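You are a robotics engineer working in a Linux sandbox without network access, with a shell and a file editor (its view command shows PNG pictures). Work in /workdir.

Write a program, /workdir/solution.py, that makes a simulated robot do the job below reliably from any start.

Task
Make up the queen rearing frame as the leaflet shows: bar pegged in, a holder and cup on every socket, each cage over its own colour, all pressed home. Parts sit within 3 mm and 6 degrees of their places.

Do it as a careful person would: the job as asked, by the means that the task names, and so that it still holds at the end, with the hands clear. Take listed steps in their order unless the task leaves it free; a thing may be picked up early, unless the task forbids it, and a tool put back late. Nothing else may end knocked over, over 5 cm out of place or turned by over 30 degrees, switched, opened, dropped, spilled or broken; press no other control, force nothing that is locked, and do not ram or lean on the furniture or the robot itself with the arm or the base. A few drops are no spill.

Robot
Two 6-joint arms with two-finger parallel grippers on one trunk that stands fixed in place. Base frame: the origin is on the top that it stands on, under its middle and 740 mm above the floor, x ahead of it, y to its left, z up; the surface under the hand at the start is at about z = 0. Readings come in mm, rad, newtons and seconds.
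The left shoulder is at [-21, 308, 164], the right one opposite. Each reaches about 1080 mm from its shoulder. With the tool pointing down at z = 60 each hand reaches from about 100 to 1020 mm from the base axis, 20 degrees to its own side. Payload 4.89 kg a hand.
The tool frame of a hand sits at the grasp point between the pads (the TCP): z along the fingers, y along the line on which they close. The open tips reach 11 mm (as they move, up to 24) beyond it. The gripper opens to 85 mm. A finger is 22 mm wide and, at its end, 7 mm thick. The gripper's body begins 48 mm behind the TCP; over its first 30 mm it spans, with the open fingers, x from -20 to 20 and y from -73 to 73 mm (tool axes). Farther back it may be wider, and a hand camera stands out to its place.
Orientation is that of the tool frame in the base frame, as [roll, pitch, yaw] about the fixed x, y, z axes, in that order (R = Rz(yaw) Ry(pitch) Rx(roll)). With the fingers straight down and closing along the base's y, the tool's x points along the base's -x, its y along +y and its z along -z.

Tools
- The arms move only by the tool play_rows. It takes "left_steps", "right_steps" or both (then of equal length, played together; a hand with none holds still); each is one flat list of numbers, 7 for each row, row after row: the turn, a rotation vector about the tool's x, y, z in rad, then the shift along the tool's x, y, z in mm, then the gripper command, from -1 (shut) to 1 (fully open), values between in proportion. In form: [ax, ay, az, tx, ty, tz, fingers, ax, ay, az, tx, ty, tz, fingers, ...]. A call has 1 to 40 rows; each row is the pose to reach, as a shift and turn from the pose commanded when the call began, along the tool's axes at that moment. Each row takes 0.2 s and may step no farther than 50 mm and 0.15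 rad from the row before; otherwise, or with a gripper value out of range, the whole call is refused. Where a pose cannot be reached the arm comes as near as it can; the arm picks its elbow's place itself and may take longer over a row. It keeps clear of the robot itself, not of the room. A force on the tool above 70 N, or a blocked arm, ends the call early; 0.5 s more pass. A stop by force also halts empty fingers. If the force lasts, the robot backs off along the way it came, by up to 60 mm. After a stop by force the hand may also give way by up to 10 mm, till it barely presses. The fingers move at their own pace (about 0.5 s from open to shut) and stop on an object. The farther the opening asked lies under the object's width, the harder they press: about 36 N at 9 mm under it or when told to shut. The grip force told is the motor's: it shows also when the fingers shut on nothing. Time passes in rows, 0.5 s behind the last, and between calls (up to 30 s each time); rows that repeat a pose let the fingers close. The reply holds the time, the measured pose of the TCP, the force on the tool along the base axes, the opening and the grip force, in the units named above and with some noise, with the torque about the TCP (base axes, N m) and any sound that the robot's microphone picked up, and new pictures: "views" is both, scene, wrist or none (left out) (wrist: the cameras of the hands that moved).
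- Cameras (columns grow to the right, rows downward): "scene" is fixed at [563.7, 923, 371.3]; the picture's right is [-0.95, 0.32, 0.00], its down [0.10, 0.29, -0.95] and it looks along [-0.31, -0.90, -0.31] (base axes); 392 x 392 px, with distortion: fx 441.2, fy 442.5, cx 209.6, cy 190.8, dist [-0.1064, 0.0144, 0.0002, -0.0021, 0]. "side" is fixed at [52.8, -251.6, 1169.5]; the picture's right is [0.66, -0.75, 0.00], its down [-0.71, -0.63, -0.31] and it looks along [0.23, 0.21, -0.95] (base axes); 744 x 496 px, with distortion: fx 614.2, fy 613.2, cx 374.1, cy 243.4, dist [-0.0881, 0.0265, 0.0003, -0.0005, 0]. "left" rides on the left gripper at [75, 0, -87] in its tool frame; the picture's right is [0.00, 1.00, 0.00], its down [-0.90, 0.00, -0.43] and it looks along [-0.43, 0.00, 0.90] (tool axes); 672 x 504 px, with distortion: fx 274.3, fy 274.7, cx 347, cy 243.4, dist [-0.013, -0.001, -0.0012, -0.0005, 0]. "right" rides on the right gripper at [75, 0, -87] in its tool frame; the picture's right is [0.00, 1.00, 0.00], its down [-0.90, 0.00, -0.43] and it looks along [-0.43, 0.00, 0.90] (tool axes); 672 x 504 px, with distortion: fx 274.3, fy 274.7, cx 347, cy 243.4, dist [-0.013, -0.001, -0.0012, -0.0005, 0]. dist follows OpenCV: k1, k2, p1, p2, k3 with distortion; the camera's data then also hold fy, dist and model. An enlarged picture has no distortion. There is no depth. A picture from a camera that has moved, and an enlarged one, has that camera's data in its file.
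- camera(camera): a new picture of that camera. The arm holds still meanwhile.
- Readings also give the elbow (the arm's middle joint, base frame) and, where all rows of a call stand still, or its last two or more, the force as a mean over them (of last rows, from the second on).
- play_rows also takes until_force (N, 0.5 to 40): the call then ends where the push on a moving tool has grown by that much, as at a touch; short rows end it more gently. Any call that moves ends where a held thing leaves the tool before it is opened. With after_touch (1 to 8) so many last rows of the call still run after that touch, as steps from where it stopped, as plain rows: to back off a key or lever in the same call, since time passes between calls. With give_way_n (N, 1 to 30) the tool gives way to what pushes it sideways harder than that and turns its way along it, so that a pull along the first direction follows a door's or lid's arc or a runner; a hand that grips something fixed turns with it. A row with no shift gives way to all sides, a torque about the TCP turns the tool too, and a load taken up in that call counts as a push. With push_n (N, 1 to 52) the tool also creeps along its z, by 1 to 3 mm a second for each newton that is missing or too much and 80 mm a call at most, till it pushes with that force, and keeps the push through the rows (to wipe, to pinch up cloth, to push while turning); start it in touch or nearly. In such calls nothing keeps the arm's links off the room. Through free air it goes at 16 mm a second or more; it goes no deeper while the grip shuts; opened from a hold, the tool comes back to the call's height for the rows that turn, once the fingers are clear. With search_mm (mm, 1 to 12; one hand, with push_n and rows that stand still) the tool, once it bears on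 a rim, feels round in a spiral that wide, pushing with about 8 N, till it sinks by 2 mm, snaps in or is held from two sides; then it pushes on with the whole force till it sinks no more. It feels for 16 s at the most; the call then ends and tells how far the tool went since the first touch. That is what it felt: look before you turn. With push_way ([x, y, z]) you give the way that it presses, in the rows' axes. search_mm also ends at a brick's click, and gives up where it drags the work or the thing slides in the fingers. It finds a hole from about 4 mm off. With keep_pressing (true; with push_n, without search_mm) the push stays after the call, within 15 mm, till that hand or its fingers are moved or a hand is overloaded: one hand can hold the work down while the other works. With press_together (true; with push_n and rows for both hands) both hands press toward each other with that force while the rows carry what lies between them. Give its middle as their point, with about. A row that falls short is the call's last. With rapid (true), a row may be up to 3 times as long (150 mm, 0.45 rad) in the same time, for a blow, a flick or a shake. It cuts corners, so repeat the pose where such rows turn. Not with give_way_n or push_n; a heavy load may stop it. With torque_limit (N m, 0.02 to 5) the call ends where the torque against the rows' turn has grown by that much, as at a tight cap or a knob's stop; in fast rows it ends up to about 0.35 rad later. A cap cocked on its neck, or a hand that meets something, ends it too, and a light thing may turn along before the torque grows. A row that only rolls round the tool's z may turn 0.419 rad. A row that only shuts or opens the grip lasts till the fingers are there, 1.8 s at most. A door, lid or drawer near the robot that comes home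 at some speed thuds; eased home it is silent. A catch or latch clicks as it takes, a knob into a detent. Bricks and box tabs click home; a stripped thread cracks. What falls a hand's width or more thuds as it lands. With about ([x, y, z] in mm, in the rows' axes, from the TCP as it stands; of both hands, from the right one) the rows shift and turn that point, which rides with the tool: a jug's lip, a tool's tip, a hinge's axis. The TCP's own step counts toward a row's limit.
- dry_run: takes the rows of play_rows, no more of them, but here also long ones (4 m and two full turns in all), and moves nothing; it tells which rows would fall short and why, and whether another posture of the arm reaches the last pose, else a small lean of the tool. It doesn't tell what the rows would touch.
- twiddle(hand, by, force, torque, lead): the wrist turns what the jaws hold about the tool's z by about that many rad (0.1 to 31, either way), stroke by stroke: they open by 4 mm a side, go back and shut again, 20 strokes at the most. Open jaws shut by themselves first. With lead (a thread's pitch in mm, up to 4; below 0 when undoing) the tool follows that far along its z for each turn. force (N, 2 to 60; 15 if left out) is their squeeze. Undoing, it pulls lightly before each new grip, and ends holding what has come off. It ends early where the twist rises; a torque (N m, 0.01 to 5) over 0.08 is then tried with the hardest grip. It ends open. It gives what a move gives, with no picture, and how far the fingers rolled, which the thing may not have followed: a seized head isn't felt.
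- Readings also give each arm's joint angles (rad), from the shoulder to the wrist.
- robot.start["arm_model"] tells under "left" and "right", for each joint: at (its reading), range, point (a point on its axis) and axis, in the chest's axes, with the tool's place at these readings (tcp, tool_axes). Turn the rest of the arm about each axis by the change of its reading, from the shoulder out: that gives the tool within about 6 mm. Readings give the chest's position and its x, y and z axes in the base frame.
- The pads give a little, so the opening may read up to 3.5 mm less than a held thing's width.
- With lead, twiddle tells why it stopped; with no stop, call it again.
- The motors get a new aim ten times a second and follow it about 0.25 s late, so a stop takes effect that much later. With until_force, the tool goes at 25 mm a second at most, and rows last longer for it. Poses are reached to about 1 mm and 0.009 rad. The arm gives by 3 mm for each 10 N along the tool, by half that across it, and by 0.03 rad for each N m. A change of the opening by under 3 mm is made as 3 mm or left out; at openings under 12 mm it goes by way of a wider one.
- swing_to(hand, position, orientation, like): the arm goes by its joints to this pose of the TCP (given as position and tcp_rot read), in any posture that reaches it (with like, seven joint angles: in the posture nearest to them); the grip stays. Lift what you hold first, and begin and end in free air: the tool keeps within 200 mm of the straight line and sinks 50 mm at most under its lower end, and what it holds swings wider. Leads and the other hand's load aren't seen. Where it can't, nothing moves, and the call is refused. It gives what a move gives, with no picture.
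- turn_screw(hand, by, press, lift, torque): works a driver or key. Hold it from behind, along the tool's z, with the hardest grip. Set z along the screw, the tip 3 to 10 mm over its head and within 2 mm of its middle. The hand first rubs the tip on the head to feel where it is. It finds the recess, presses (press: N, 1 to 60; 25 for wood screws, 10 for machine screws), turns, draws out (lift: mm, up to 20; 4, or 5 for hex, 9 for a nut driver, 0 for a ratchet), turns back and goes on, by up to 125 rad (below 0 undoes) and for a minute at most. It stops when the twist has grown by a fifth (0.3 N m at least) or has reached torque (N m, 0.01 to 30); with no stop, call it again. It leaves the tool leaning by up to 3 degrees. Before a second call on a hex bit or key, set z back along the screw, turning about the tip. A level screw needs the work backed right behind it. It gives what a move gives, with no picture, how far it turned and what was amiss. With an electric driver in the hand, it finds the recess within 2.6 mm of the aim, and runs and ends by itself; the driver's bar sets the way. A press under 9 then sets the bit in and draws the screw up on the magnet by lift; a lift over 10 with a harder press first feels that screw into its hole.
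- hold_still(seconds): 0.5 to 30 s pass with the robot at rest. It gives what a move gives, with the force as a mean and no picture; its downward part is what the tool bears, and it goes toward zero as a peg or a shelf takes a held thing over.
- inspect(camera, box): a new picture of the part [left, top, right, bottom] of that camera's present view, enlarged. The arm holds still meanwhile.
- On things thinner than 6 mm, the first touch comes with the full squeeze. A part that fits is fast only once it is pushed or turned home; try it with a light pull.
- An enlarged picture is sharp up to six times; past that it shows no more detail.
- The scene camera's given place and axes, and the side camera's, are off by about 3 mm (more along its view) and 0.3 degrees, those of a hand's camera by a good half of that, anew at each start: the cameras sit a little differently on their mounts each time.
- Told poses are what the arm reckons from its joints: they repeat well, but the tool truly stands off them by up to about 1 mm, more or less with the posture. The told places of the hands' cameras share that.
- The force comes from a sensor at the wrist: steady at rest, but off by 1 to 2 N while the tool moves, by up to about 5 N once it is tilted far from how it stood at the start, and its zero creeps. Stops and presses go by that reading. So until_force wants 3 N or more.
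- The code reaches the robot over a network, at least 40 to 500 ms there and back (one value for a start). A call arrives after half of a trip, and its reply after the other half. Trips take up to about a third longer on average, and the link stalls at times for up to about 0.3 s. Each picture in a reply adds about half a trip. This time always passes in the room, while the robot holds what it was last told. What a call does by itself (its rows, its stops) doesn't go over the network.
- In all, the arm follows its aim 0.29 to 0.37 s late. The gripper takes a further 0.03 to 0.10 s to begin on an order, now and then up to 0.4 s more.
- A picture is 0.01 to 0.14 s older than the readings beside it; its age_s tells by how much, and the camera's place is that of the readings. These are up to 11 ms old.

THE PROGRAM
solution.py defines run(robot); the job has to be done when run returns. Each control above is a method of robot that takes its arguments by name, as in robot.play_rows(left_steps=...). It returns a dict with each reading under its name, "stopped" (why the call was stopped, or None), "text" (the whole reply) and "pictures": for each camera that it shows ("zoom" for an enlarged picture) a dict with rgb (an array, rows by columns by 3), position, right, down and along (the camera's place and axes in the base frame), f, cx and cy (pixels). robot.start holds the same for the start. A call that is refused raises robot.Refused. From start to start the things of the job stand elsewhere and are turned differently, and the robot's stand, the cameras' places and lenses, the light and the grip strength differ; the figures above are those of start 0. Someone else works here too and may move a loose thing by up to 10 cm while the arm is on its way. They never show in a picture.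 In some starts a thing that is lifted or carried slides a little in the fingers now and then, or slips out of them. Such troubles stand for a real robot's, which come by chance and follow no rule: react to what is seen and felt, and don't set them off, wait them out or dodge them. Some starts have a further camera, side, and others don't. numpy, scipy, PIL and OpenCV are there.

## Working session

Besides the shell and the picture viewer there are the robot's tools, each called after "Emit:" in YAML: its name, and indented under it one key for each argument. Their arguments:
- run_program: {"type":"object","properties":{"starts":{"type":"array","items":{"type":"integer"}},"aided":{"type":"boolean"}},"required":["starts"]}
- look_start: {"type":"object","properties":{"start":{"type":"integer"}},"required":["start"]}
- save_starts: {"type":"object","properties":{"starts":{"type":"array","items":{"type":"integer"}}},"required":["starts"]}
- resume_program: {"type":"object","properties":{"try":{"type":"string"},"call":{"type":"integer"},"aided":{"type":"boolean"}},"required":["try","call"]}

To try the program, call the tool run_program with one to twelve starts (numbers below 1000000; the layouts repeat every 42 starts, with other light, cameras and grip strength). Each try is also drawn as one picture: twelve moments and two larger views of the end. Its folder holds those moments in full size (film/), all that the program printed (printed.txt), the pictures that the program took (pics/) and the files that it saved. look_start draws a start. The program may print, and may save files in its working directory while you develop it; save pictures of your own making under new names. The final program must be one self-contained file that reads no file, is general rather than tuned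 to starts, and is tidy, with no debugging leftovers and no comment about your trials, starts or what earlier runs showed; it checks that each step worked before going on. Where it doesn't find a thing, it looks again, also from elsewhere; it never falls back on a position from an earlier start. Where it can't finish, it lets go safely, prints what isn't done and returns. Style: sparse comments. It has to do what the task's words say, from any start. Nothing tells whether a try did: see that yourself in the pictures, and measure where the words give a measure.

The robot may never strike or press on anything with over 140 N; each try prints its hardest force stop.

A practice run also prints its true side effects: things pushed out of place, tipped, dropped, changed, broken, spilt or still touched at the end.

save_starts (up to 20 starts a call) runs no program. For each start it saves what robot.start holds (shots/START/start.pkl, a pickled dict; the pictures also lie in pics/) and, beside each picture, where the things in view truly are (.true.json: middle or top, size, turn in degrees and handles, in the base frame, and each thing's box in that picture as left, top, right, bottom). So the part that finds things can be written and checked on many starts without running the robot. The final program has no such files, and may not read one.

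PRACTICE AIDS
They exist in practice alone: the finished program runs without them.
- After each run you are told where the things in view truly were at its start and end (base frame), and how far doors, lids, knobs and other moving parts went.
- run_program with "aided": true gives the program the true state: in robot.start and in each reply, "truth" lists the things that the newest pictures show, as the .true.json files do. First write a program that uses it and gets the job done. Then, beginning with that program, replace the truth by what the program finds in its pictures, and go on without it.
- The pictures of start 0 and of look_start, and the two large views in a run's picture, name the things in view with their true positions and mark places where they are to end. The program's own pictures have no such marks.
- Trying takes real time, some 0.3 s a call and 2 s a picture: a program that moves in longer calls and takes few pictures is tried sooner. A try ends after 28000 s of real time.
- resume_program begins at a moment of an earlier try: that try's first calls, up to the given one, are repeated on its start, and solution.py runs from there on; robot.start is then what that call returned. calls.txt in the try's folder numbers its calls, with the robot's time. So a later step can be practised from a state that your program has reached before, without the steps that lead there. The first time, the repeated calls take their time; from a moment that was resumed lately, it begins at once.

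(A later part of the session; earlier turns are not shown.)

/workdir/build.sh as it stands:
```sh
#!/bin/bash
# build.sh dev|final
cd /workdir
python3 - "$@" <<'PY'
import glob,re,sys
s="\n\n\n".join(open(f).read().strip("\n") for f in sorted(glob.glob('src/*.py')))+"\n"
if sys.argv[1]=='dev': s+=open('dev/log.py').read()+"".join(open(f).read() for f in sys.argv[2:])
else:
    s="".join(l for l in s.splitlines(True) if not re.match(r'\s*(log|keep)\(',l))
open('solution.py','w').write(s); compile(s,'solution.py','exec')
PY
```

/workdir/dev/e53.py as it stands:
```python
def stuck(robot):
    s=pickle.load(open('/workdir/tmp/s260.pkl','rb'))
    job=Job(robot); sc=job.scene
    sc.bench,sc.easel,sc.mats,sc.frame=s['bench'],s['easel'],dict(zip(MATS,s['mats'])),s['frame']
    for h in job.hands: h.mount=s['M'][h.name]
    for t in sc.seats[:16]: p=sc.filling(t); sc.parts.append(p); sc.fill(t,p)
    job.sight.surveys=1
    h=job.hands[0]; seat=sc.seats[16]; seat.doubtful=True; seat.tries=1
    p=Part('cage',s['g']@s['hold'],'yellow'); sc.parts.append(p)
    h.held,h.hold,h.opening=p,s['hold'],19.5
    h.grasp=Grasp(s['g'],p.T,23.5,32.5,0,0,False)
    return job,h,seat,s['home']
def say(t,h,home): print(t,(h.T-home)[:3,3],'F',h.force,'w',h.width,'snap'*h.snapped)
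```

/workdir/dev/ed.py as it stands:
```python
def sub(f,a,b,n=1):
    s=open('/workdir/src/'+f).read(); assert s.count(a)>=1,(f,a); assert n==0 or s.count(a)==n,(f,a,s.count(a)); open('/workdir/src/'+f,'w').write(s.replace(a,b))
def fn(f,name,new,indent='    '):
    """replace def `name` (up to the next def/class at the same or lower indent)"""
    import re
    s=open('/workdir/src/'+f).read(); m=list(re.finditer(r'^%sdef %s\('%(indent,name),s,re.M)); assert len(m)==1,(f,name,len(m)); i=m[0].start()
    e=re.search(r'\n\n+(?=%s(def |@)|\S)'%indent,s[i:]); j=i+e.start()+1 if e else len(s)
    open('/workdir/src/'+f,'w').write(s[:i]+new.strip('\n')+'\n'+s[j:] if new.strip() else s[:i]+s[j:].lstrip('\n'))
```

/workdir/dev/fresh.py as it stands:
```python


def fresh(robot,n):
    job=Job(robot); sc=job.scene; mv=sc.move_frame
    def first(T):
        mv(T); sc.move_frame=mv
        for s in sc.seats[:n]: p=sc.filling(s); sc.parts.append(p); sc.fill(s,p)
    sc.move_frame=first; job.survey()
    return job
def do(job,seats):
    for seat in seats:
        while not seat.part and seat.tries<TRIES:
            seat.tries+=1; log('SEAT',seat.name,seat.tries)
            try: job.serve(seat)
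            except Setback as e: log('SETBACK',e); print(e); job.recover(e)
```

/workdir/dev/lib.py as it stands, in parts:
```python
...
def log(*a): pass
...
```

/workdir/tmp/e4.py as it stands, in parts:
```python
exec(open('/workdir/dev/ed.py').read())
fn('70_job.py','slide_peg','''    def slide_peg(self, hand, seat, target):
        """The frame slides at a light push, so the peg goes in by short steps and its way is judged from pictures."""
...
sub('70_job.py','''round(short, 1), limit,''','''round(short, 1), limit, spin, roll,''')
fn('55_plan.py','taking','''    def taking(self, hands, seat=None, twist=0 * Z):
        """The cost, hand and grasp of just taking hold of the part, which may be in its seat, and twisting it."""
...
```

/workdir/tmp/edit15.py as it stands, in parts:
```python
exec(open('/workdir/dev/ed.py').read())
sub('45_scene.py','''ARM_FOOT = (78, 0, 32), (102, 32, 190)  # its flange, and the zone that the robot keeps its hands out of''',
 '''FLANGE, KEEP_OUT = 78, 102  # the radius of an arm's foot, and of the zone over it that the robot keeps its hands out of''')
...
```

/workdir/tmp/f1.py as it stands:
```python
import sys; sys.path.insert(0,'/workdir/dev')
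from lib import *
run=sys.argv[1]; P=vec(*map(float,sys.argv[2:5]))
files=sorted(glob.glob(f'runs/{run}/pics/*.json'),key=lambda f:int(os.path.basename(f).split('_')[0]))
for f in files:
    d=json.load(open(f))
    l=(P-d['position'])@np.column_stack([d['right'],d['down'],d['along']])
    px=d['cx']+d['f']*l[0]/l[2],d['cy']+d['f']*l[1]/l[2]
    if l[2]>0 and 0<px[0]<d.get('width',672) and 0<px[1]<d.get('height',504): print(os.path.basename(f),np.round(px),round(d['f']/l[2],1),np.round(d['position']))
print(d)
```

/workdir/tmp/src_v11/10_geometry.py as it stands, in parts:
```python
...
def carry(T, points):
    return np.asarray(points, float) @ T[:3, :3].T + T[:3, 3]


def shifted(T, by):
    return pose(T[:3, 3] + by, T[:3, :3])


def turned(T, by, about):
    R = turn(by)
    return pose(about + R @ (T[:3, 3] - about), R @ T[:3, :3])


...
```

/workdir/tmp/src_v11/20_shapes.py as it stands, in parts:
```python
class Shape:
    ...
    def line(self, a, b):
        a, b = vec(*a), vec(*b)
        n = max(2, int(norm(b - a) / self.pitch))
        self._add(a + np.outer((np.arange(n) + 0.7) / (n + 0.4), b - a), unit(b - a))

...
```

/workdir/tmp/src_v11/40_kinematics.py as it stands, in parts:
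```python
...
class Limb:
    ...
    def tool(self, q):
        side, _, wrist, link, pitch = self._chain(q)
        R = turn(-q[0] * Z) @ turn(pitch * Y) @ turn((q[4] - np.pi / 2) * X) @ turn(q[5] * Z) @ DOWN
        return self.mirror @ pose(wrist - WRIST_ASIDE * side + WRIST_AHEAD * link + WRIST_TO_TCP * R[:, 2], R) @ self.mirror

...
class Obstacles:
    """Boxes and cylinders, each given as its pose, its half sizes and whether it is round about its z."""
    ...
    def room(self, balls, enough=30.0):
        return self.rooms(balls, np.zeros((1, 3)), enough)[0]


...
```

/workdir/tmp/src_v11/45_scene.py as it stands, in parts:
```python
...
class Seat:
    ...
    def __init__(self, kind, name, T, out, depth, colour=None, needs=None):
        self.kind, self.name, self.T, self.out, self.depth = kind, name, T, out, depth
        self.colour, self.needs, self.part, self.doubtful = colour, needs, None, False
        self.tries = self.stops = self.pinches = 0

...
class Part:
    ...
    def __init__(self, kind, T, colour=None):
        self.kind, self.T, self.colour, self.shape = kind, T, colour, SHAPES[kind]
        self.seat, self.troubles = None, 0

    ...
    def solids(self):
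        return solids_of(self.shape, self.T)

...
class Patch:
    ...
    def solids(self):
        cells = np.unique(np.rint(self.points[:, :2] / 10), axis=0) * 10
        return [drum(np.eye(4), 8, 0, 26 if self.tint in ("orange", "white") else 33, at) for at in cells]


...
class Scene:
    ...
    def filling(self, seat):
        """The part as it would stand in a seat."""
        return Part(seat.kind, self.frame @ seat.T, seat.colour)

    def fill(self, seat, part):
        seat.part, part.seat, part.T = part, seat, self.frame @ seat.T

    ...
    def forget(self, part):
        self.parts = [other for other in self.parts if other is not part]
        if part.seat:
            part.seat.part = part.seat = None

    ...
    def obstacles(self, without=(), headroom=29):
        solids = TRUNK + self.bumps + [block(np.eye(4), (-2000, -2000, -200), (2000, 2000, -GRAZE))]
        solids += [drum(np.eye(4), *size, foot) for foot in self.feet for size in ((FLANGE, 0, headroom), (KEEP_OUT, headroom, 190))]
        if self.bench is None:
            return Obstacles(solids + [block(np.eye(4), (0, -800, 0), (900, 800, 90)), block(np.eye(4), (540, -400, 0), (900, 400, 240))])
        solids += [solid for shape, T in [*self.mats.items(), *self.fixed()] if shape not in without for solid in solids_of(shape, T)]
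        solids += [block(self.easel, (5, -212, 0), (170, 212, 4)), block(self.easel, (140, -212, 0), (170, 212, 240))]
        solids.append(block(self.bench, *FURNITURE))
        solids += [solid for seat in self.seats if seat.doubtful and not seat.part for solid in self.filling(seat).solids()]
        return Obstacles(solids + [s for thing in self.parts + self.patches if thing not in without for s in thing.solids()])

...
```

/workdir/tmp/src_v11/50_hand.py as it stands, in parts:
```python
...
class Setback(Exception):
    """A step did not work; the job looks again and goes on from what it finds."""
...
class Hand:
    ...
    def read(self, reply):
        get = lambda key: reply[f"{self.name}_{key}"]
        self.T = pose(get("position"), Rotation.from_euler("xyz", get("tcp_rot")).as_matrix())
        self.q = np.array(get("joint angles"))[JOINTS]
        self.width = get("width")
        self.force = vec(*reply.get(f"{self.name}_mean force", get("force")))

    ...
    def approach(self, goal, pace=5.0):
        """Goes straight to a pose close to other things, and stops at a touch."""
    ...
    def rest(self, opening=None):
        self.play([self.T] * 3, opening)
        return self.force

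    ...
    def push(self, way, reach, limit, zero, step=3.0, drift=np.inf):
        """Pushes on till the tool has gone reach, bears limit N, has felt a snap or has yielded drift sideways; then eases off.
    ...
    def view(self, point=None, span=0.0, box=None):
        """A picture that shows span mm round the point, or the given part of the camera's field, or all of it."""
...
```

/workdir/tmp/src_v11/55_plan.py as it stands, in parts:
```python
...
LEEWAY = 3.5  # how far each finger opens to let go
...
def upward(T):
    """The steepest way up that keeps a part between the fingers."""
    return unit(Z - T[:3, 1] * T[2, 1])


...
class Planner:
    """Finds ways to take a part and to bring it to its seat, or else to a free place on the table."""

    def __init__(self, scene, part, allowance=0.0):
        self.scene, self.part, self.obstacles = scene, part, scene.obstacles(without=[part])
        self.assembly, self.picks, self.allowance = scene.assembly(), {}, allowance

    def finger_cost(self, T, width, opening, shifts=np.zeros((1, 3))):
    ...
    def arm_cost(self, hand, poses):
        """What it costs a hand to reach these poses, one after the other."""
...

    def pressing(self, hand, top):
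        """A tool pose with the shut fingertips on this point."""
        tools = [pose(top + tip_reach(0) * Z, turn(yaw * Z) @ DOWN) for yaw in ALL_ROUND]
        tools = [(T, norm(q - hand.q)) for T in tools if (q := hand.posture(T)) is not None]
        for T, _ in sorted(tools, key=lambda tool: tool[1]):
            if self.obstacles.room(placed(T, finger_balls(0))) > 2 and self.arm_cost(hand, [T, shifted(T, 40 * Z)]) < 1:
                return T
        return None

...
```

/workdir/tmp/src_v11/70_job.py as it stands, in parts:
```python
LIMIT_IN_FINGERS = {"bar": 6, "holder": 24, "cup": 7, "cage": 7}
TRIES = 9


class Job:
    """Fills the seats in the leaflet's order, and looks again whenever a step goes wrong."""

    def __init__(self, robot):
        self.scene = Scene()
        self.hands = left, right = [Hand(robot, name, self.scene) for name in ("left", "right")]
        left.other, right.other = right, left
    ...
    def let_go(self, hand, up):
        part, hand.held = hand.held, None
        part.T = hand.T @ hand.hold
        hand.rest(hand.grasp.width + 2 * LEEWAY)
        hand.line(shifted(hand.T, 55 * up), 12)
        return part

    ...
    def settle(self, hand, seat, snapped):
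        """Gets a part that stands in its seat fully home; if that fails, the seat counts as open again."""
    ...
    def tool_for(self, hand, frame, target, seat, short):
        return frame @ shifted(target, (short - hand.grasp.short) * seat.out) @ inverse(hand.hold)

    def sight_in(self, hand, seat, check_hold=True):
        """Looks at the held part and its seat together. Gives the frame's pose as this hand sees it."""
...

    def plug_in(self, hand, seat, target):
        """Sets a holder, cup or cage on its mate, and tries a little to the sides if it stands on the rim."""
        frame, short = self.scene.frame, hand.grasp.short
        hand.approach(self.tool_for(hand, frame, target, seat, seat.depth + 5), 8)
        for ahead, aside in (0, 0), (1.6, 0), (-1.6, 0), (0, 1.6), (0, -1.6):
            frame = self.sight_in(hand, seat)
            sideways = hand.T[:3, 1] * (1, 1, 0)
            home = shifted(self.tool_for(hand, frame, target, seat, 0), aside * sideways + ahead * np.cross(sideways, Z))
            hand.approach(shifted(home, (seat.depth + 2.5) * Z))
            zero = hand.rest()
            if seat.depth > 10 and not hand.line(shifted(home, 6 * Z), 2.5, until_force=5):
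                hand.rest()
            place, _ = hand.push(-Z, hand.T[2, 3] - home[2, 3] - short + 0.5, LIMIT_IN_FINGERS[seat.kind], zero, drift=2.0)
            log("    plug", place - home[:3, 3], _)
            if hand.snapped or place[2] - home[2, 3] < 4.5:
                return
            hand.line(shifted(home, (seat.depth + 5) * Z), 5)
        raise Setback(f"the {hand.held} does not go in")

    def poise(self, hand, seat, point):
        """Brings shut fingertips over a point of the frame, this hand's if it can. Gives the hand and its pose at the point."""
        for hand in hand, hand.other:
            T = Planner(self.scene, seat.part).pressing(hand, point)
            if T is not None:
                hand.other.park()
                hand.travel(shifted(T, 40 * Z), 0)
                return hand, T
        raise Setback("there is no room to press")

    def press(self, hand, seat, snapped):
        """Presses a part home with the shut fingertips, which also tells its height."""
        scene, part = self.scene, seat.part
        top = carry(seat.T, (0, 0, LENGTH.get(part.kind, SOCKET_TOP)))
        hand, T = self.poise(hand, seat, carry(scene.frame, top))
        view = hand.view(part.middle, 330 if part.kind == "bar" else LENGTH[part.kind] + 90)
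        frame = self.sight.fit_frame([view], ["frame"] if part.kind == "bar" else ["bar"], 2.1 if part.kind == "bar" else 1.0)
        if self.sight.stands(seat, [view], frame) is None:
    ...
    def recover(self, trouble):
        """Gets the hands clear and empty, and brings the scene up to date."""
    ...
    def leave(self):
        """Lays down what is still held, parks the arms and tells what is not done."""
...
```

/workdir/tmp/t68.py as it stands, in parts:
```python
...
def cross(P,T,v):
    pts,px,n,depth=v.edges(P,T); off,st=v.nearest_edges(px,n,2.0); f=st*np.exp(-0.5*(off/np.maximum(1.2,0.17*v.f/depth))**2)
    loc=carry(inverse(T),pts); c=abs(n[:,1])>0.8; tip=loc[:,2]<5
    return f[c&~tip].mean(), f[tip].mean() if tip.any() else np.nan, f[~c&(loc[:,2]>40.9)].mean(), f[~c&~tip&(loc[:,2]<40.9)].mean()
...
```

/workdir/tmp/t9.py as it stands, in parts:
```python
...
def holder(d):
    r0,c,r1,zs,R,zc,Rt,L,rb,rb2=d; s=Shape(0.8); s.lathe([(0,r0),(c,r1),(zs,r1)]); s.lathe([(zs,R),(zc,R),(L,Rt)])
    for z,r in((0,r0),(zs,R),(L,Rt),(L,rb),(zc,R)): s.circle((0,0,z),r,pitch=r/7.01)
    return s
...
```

```bash
cd /workdir && cat > tmp/ed85.py <<'EOF'
exec(open('/workdir/dev/ed.py').read())
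fn('70_job.py','plug_in','''    def plug_in(self, hand, seat, target):
        """Sets a holder, cup or cage on its mate, and tries a little to the sides if it stands on the rim."""
        frame, short = self.scene.frame, hand.grasp.short
        hand.approach(self.tool_for(hand, frame, target, seat, seat.depth + 5), 8)
        for by in sidesteps(hand.T):
            frame = self.sight_in(hand, seat)
            home = shifted(self.tool_for(hand, frame, target, seat, 0), by)
            hand.approach(shifted(home, (seat.depth + 2.5) * Z))
            zero = hand.rest()
            if seat.depth > 10 and not hand.line(shifted(home, 6 * Z), 2.5, until_force=5):
                hand.rest()
            place, _ = hand.push(-Z, hand.T[2, 3] - home[2, 3] - short + 0.5, LIMIT_IN_FINGERS[seat.kind], zero, drift=2.0)
            log("    plug", place - home[:3, 3], _)
            if hand.snapped or place[2] - home[2, 3] < 4.5:
                return
            if place[2] - home[2, 3] < seat.depth - 6:
                self.twist_on(hand, seat, home, zero)
                return
            hand.line(shifted(home, (seat.depth + 5) * Z), 5)
        raise Setback(f"the {hand.held} does not go in")

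    def twist_on(self, hand, seat, home, zero):
        """Works down a cage that sticks on its holder. Drawing it back may loosen that, so the cup is then pressed anew."""
        goals = Planner(self.scene, hand.held, 0.7, seat).twists(hand, home)
        for goal, by in zip(itertools.cycle(goals + [home]), sidesteps(home)):
            hand.line(shifted(goal, by + (hand.T - home)[2, 3] * Z), 5, until_force=7)
            hand.rest()
            place, _ = hand.push(-Z, (hand.T - home)[2, 3] + 0.5, LIMIT_IN_FINGERS["cage"], zero, drift=2.0)
            log("    twist", len(goals), place - home[:3, 3], _)
            if hand.snapped or place[2] - home[2, 3] < 4.5:
                return
        hand.line(shifted(home, (seat.depth + 5) * Z), 0.4)
        seat.doubtful, seat.needs.doubtful = False, True
        self.scene.forget(seat.needs.part)
        raise Setback(f"the {hand.held} sticks on the holder")
''')
sub('70_job.py','''TRIES = 9

''','''TRIES = 9


def sidesteps(T):
    """No shift, and then small level ones to the four sides of a tool."""
    sideways = 1.6 * T[:3, 1] * (1, 1, 0)
    return 0 * Z, np.cross(sideways, Z), np.cross(Z, sideways), sideways, -sideways

''')
sub('55_plan.py','''    def __init__(self, scene, part, allowance=0.0):
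        self.scene, self.part, self.obstacles = scene, part, scene.obstacles(without=[part])''','''    def __init__(self, scene, part, allowance=0.0, seat=None):
        self.scene, self.part, self.obstacles = scene, part, scene.obstacles(without=[part, seat])''')
sub('55_plan.py','''    def pressing(self, hand, top):''','''    def twists(self, hand, T):
        """The tool poses, turned a little from T about the upright part in the fingers, for which there is room."""
        width = hand.grasp.width
        tools = [turned(T, twist * Z, (T @ hand.hold)[:3, 3]) for twist in (0.12, -0.12, 0.06, -0.06)]
        return [S for S in tools if self.finger_cost(S, width, width + 2 * LEEWAY)[0] + self.arm_cost(hand, [S]) < np.inf]

    def pressing(self, hand, top):''')
sub('45_scene.py','''        solids += [solid for seat in self.seats if seat.doubtful and not seat.part for solid in self.filling(seat).solids()]
        return Obstacles(solids + [s for thing in self.parts + self.patches if thing not in without for s in thing.solids()])''','''        unsure = [self.filling(seat) for seat in self.seats if seat.doubtful and not seat.part and seat not in without]
        return Obstacles(solids + [s for thing in unsure + self.parts + self.patches if thing not in without for s in thing.solids()])''')
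EOF
python3 tmp/ed85.py && diff -r tmp/src_v11 src; cat > dev/e57.py <<'EOF'
def run(robot):
    job,h,seat,home=stuck(robot)
    zero=h.rest()
    if NO_TWIST: real=Planner.twists; Planner.twists=lambda *a: []
    try:
        job.twist_on(h,seat,home,zero)
        job.scene.fill(seat, job.let_go(h, upward(h.T)))
        job.settle(h, seat, h.snapped)
    except Setback as e:
        print(e); log('SETBACK',e); h.view(carry(h.T@h.hold,(0,0,0)),90); job.recover(e)
    if NO_TWIST:
        Planner.twists=real
        do(job,job.scene.seats[:17])
    job.leave()
EOF
echo "NO_TWIST=False" > dev/f0.py; echo "NO_TWIST=True" > dev/f1.py; ./build.sh dev dev/fresh.py dev/e53.py dev/e57.py dev/f0.py
```

```text
diff -r tmp/src_v11/45_scene.py src/45_scene.py
154,155c154,155
<         solids += [solid for seat in self.seats if seat.doubtful and not seat.part for solid in self.filling(seat).solids()]
<         return Obstacles(solids + [s for thing in self.parts + self.patches if thing not in without for s in thing.solids()])
---
>         unsure = [self.filling(seat) for seat in self.seats if seat.doubtful and not seat.part and seat not in without]
>         return Obstacles(solids + [s for thing in unsure + self.parts + self.patches if thing not in without for s in thing.solids()])
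diff -r tmp/src_v11/55_plan.py src/55_plan.py
81,82c81,82
<     def __init__(self, scene, part, allowance=0.0):
<         self.scene, self.part, self.obstacles = scene, part, scene.obstacles(without=[part])
---
>     def __init__(self, scene, part, allowance=0.0, seat=None):
>         self.scene, self.part, self.obstacles = scene, part, scene.obstacles(without=[part, seat])
173a174,179
> 
>     def twists(self, hand, T):
>         """The tool poses, turned a little from T about the upright part in the fingers, for which there is room."""
>         width = hand.grasp.width
>         tools = [turned(T, twist * Z, (T @ hand.hold)[:3, 3]) for twist in (0.12, -0.12, 0.06, -0.06)]
>         return [S for S in tools if self.finger_cost(S, width, width + 2 * LEEWAY)[0] + self.arm_cost(hand, [S]) < np.inf]
diff -r tmp/src_v11/70_job.py src/70_job.py
4a5,10
> def sidesteps(T):
>     """No shift, and then small level ones to the four sides of a tool."""
>     sideways = 1.6 * T[:3, 1] * (1, 1, 0)
>     return 0 * Z, np.cross(sideways, Z), np.cross(Z, sideways), sideways, -sideways
> 
> 
313c319
<         for ahead, aside in (0, 0), (1.6, 0), (-1.6, 0), (0, 1.6), (0, -1.6):
---
>         for by in sidesteps(hand.T):
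315,316c321
<             sideways = hand.T[:3, 1] * (1, 1, 0)
<             home = shifted(self.tool_for(hand, frame, target, seat, 0), aside * sideways + ahead * np.cross(sideways, Z))
---
>             home = shifted(self.tool_for(hand, frame, target, seat, 0), by)
324a330,332
>             if place[2] - home[2, 3] < seat.depth - 6:
>                 self.twist_on(hand, seat, home, zero)
>                 return
326a335,349
> 
>     def twist_on(self, hand, seat, home, zero):
>         """Works down a cage that sticks on its holder. Drawing it back may loosen that, so the cup is then pressed anew."""
>         goals = Planner(self.scene, hand.held, 0.7, seat).twists(hand, home)
>         for goal, by in zip(itertools.cycle(goals + [home]), sidesteps(home)):
>             hand.line(shifted(goal, by + (hand.T - home)[2, 3] * Z), 5, until_force=7)
>             hand.rest()
>             place, _ = hand.push(-Z, (hand.T - home)[2, 3] + 0.5, LIMIT_IN_FINGERS["cage"], zero, drift=2.0)
>             log("    twist", len(goals), place - home[:3, 3], _)
>             if hand.snapped or place[2] - home[2, 3] < 4.5:
>                 return
>         hand.line(shifted(home, (seat.depth + 5) * Z), 0.4)
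>         seat.doubtful, seat.needs.doubtful = False, True
>         self.scene.forget(seat.needs.part)
>         raise Setback(f"the {hand.held} sticks on the holder")
```

Emit:
resume_program:
  try: "066_start260"
  call: 1225

```text
start 260: the program ran to its end; ended at 2407 s after 31 calls; force stops 0; side effects: none; picture: runs/070_start260/film.png
truly, at the start (base frame, mm): rearing frame middle [254.0, -15.0, 41.0], turned 11.0 degrees; cell bar middle [449.0, 297.0, 19.0], turned 86.0 degrees; locking peg middle [370.0, 446.0, 15.0], turned 180.0 degrees; locking peg middle [307.0, 209.0, 15.0], turned -18.0 degrees; cell cup middle [324.0, -223.0, 17.0], turned 116.0 degrees; cell cup middle [503.0, -291.0, 9.0], turned 78.0 degrees; cell cup middle [457.0, -326.0, 17.0], turned -34.0 degrees; cell cup middle [447.0, -276.0, 17.0], turned 116.0 degrees; cell cup middle [549.0, -225.0, 9.0], turned 71.0 degrees; cup holder middle [210.0, 468.0, 16.0], turned -5.0 degrees; queen cage middle [318.0, -343.0, 20.0], turned 175.0 degrees; cup holder middle [173.0, 366.0, 8.0], turned 45.0 degrees; queen cage middle [520.0, -214.0, 12.0], turned -156.0 degrees; cup holder middle [189.0, 299.0, 16.0], turned -54.0 degrees; queen cage middle [446.0, -54.0, 12.0], turned 72.0 degrees; cup holder middle [109.0, 226.0, 8.0], turned 63.0 degrees
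truly, at the end (base frame, mm): rearing frame middle [256.0, -14.0, 41.0], turned 11.0 degrees; cell bar middle [256.0, -14.0, 61.0], turned 11.0 degrees; locking peg middle [377.0, 1.0, 66.0], turned 10.0 degrees; locking peg middle [138.0, -44.0, 66.0], turned 11.0 degrees; cell cup middle [343.0, 3.0, 88.0], turned -89.0 degrees; cell cup middle [170.0, -30.0, 88.0], turned -117.0 degrees; cell cup middle [212.0, -22.0, 88.0], turned 172.0 degrees; cell cup middle [299.0, -5.0, 88.0], turned -44.0 degrees; cell cup middle [256.0, -14.0, 88.0], turned 160.0 degrees; cup holder middle [212.0, -22.0, 76.0], turned -35.0 degrees; queen cage middle [318.0, -343.0, 20.0], turned 175.0 degrees; cup holder middle [169.0, -30.0, 76.0], turned 8.0 degrees; queen cage middle [213.0, -22.0, 99.0], turned -30.0 degrees; cup holder middle [256.0, -14.0, 76.0], turned 35.0 degrees; queen cage middle [256.0, -14.0, 99.0], turned 131.0 degrees; cup holder middle [299.0, -5.0, 76.0], turned -50.0 degrees
Not done: the cage on white
```

```bash
cd /workdir; cat runs/070_start260/log.txt | cut -c1-140; ./build.sh dev dev/fresh.py dev/e53.py dev/e57.py dev/f1.py
```

```text
2361       push 19.30 [ 0.2  0.5 -0.3] 23.10 
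2363       push 16.20 [-0.6  0.6  0.4] 23.10 
2364       push 13.90 [-1.   1.   0.8] 23.10 
2366       push 10.20 [-0.6  0.8  1. ] 23.10 
2367       push 7.70 [-0.7  0.7  0.9] 23.10 
2369       push 4.60 [-1.2  0.6  0. ] 23.10 
2371       push 1.60 [-0.5  0.2 -0.2] 23.10 
2372       push 1.40 [-0.5  0.5  4.8] 23.10 
2374       push 1.30 [-0.2  0.5  8.4] 23.10 
2375     twist 4 [-2.4 -0.9  0.8] 8.41
2384         view 0 press call 17
2384     frame [ 0.3 -0.3  0.1] 0.03 0.78
2384     stands [-0.5  0.1  2.6] [-0. -0.  0.] 0.80
2390       push 12.00 [0. 0. 0.] 0.00 
2392       push 7.40 [ 0.5 -0.6  0.9] 0.00 
2393       push 4.00 [0.4 0.3 2. ] 0.00 
2395       push 3.80 [-0.2  1.2 10.6] 0.00 
2397       push 3.40 [-0.4  1.8 20.3] 0.00 
2398       push 2.50 [-1.6  3.2 28.2] 0.00 SNAP
2400     PRESS cage -0.50 28.20 snap
```

Emit:
resume_program:
  try: "066_start260"
  call: 1225

```text
start 260: the program ran to its end; ended at 2420 s after 40 calls; force stops 0; side effects: none; picture: runs/071_start260/film.png
truly, at the start (base frame, mm): rearing frame middle [254.0, -15.0, 41.0], turned 11.0 degrees; cell bar middle [449.0, 297.0, 19.0], turned 86.0 degrees; locking peg middle [370.0, 446.0, 15.0], turned 180.0 degrees; locking peg middle [307.0, 209.0, 15.0], turned -18.0 degrees; cell cup middle [324.0, -223.0, 17.0], turned 116.0 degrees; cell cup middle [503.0, -291.0, 9.0], turned 78.0 degrees; cell cup middle [457.0, -326.0, 17.0], turned -34.0 degrees; cell cup middle [447.0, -276.0, 17.0], turned 116.0 degrees; cell cup middle [549.0, -225.0, 9.0], turned 71.0 degrees; cup holder middle [210.0, 468.0, 16.0], turned -5.0 degrees; queen cage middle [318.0, -343.0, 20.0], turned 175.0 degrees; cup holder middle [173.0, 366.0, 8.0], turned 45.0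 degrees; queen cage middle [520.0, -214.0, 12.0], turned -156.0 degrees; cup holder middle [189.0, 299.0, 16.0], turned -54.0 degrees; queen cage middle [446.0, -54.0, 12.0], turned 72.0 degrees; cup holder middle [109.0, 226.0, 8.0], turned 63.0 degrees
truly, at the end (base frame, mm): rearing frame middle [256.0, -14.0, 41.0], turned 11.0 degrees; cell bar middle [256.0, -13.0, 61.0], turned 11.0 degrees; locking peg middle [377.0, 1.0, 66.0], turned 10.0 degrees; locking peg middle [138.0, -44.0, 66.0], turned 11.0 degrees; cell cup middle [342.0, 3.0, 88.0], turned -89.0 degrees; cell cup middle [169.0, -29.0, 88.0], turned -117.0 degrees; cell cup middle [211.0, -21.0, 88.0], turned 170.0 degrees; cell cup middle [299.0, -5.0, 88.0], turned -44.0 degrees; cell cup middle [255.0, -13.0, 88.0], turned 160.0 degrees; cup holder middle [212.0, -21.0, 76.0], turned -37.0 degrees; queen cage middle [318.0, -343.0, 20.0], turned 175.0 degrees; cup holder middle [169.0, -30.0, 76.0], turned 8.0 degrees; queen cage middle [213.0, -22.0, 99.0], turned -37.0 degrees; cup holder middle [256.0, -13.0, 76.0], turned 35.0 degrees; queen cage middle [256.0, -13.0, 99.0], turned 131.0 degrees; cup holder middle [299.0, -5.0, 76.0], turned -50.0 degrees
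Not done: the cage on white
```

```bash
cd /workdir; grep -v " push \| view " runs/071_start260/log.txt | cut -c1-170
```

```text
2363     twist 0 [-0.1  0.2 18. ] 7.21
2371     twist 0 [ 0.6 -0.4 17.4] 8.63
2386     twist 0 [-0.7  0.7  0.8] 7.69
2395     frame [ 0.1 -0.1  0.1] -0.06 0.79
2395     stands [-0.4  0.5  2.6] [-0.  0.  0.] 0.82
2411     PRESS cage -0.60 26.10 snap
```

```bash
cd /workdir && cat > dev/e58.py <<'EOF'
def run(robot):
    global sidesteps
    job,h,seat,home=stuck(robot)
    zero=h.rest()
    real=sidesteps; sidesteps=lambda T: ()
    try:
        job.twist_on(h,seat,home,zero)
    except Setback as e:
        sidesteps=real
        print(e); log('SETBACK',e); h.view(carry(h.T@h.hold,(0,0,0)),90); job.recover(e)
    do(job,job.scene.seats[:17])
    job.leave()
EOF
./build.sh dev dev/fresh.py dev/e53.py dev/e58.py
```

```text
(no output)
```

Emit:
resume_program:
  try: "066_start260"
  call: 1225

```text
start 260: the program ran to its end; ended at 2581 s after 107 calls; force stops 0; side effects: none; picture: runs/072_start260/film.png
truly, at the start (base frame, mm): rearing frame middle [254.0, -15.0, 41.0], turned 11.0 degrees; cell bar middle [449.0, 297.0, 19.0], turned 86.0 degrees; locking peg middle [370.0, 446.0, 15.0], turned 180.0 degrees; locking peg middle [307.0, 209.0, 15.0], turned -18.0 degrees; cell cup middle [324.0, -223.0, 17.0], turned 116.0 degrees; cell cup middle [503.0, -291.0, 9.0], turned 78.0 degrees; cell cup middle [457.0, -326.0, 17.0], turned -34.0 degrees; cell cup middle [447.0, -276.0, 17.0], turned 116.0 degrees; cell cup middle [549.0, -225.0, 9.0], turned 71.0 degrees; cup holder middle [210.0, 468.0, 16.0], turned -5.0 degrees; queen cage middle [318.0, -343.0, 20.0], turned 175.0 degrees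; cup holder middle [173.0, 366.0, 8.0], turned 45.0 degrees; queen cage middle [520.0, -214.0, 12.0], turned -156.0 degrees; cup holder middle [189.0, 299.0, 16.0], turned -54.0 degrees; queen cage middle [446.0, -54.0, 12.0], turned 72.0 degrees; cup holder middle [109.0, 226.0, 8.0], turned 63.0 degrees
truly, at the end (base frame, mm): rearing frame middle [256.0, -14.0, 41.0], turned 11.0 degrees; cell bar middle [256.0, -13.0, 61.0], turned 11.0 degrees; locking peg middle [377.0, 1.0, 66.0], turned 10.0 degrees; locking peg middle [138.0, -44.0, 66.0], turned 11.0 degrees; cell cup middle [342.0, 3.0, 88.0], turned -91.0 degrees; cell cup middle [169.0, -30.0, 88.0], turned -118.0 degrees; cell cup middle [212.0, -22.0, 88.0], turned 170.0 degrees; cell cup middle [299.0, -5.0, 88.0], turned -43.0 degrees; cell cup middle [256.0, -13.0, 88.0], turned 159.0 degrees; cup holder middle [213.0, -22.0, 76.0], turned -37.0 degrees; queen cage middle [318.0, -343.0, 20.0], turned 175.0 degrees; cup holder middle [169.0, -30.0, 76.0], turned 8.0 degrees; queen cage middle [213.0, -22.0, 99.0], turned -37.0 degrees; cup holder middle [256.0, -13.0, 76.0], turned 35.0 degrees; queen cage middle [256.0, -13.0, 99.0], turned 131.0 degrees; cup holder middle [299.0, -5.0, 76.0], turned -50.0 degrees
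the yellow cage sticks on the holder
Not done: the cage on white
```

```bash
cd /workdir; grep -v " push \| view " runs/072_start260/log.txt | cut -c1-170
```

```text
2368       RAISED the yellow cage sticks on the holder in run <module>
2368 SETBACK the yellow cage sticks on the holder
2411   patch yellow [408. 148.] 671 [('cage', 0.85, 0.88)]
2411      -> yellow cage [408.5 147.3  11.7] [-0.8  0.6  0. ]
2422   patch white [112.  -8.] 301 [('holder', 0.02, 0.66), ('cage', 0.06, 0.42)]
2447   patch white [269. -90.] 263 [('holder', 0.0, 0.0), ('cage', 0.0, 0.0)]
2447 SEAT the cup on yellow 1 MB 166 cpu 17
2451     frame [-0.5  0.2 -0.2] 0.37 0.67
2451     stands [0.7 0.2 0.8] [1.5 0.6 0. ] 0.88
2457     frame [ 0.1 -0.4 -0. ] -0.23 0.72
2457     stands [0.7 0.2 0.5] [ 1.1  0.1 -0. ] 0.79
2478     PRESS cup -1.30 50.40 
2479 SEAT the cage on yellow 2 MB 166 cpu 19
2479     direct 3.12
2479    pick yellow cage [408.5 147.3  11.7] [-0.8  0.6  0. ] left tool [ 0.4 -0.3 -0.9] hold [-0.9 -0.  -0.5] [39.6  0.  41.9] open 9.00 short 0
2498     follow [0.  0.  0.2] 0.20 0.84
2504     follow [-0.2  0.2 -0. ] 0.10 0.80
2512     grip [ 0.8 -0.  -0.4] 23.70 [-2.3  1.4  0.2]
2522     in hand [-0.1  0.  -0.2] 0.00 0.67
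2522     frame [0.9 0.4 0.1] -0.36 0.76
2530     in hand [0.3 0.3 0. ] -0.10 0.67
2530     frame [0.1 0.2 0.2] 0.59 0.65
2547     plug [0.  0.  1.1] 8.14
2556     frame [ 0.2 -0.8  0.1] -0.29 0.78
2556     stands [-0.3  0.6  2.6] [0. 0. 0.] 0.81
2572     PRESS cage -0.30 24.90 snap
```

```bash
cd /workdir && ./build.sh final && python3 dev/lint.py; cp solution.py tmp/final_v5.py; diff tmp/final_v4.py solution.py | wc -l; grep -n "log(\|keep(\|open(\|pickle" solution.py; df -h /workdir | tail -1
```

```text
unused top ['run']
unused attrs set()
2457 lines; longest 140 over 140: 0
54
589:              "bright": np.log(contrast).clip(-0.5, 0.5)}
941:            shade = np.log(view.rgb.mean(2, dtype="f4") + 8)
/dev/vda        252G   16G   66G  20% /
```

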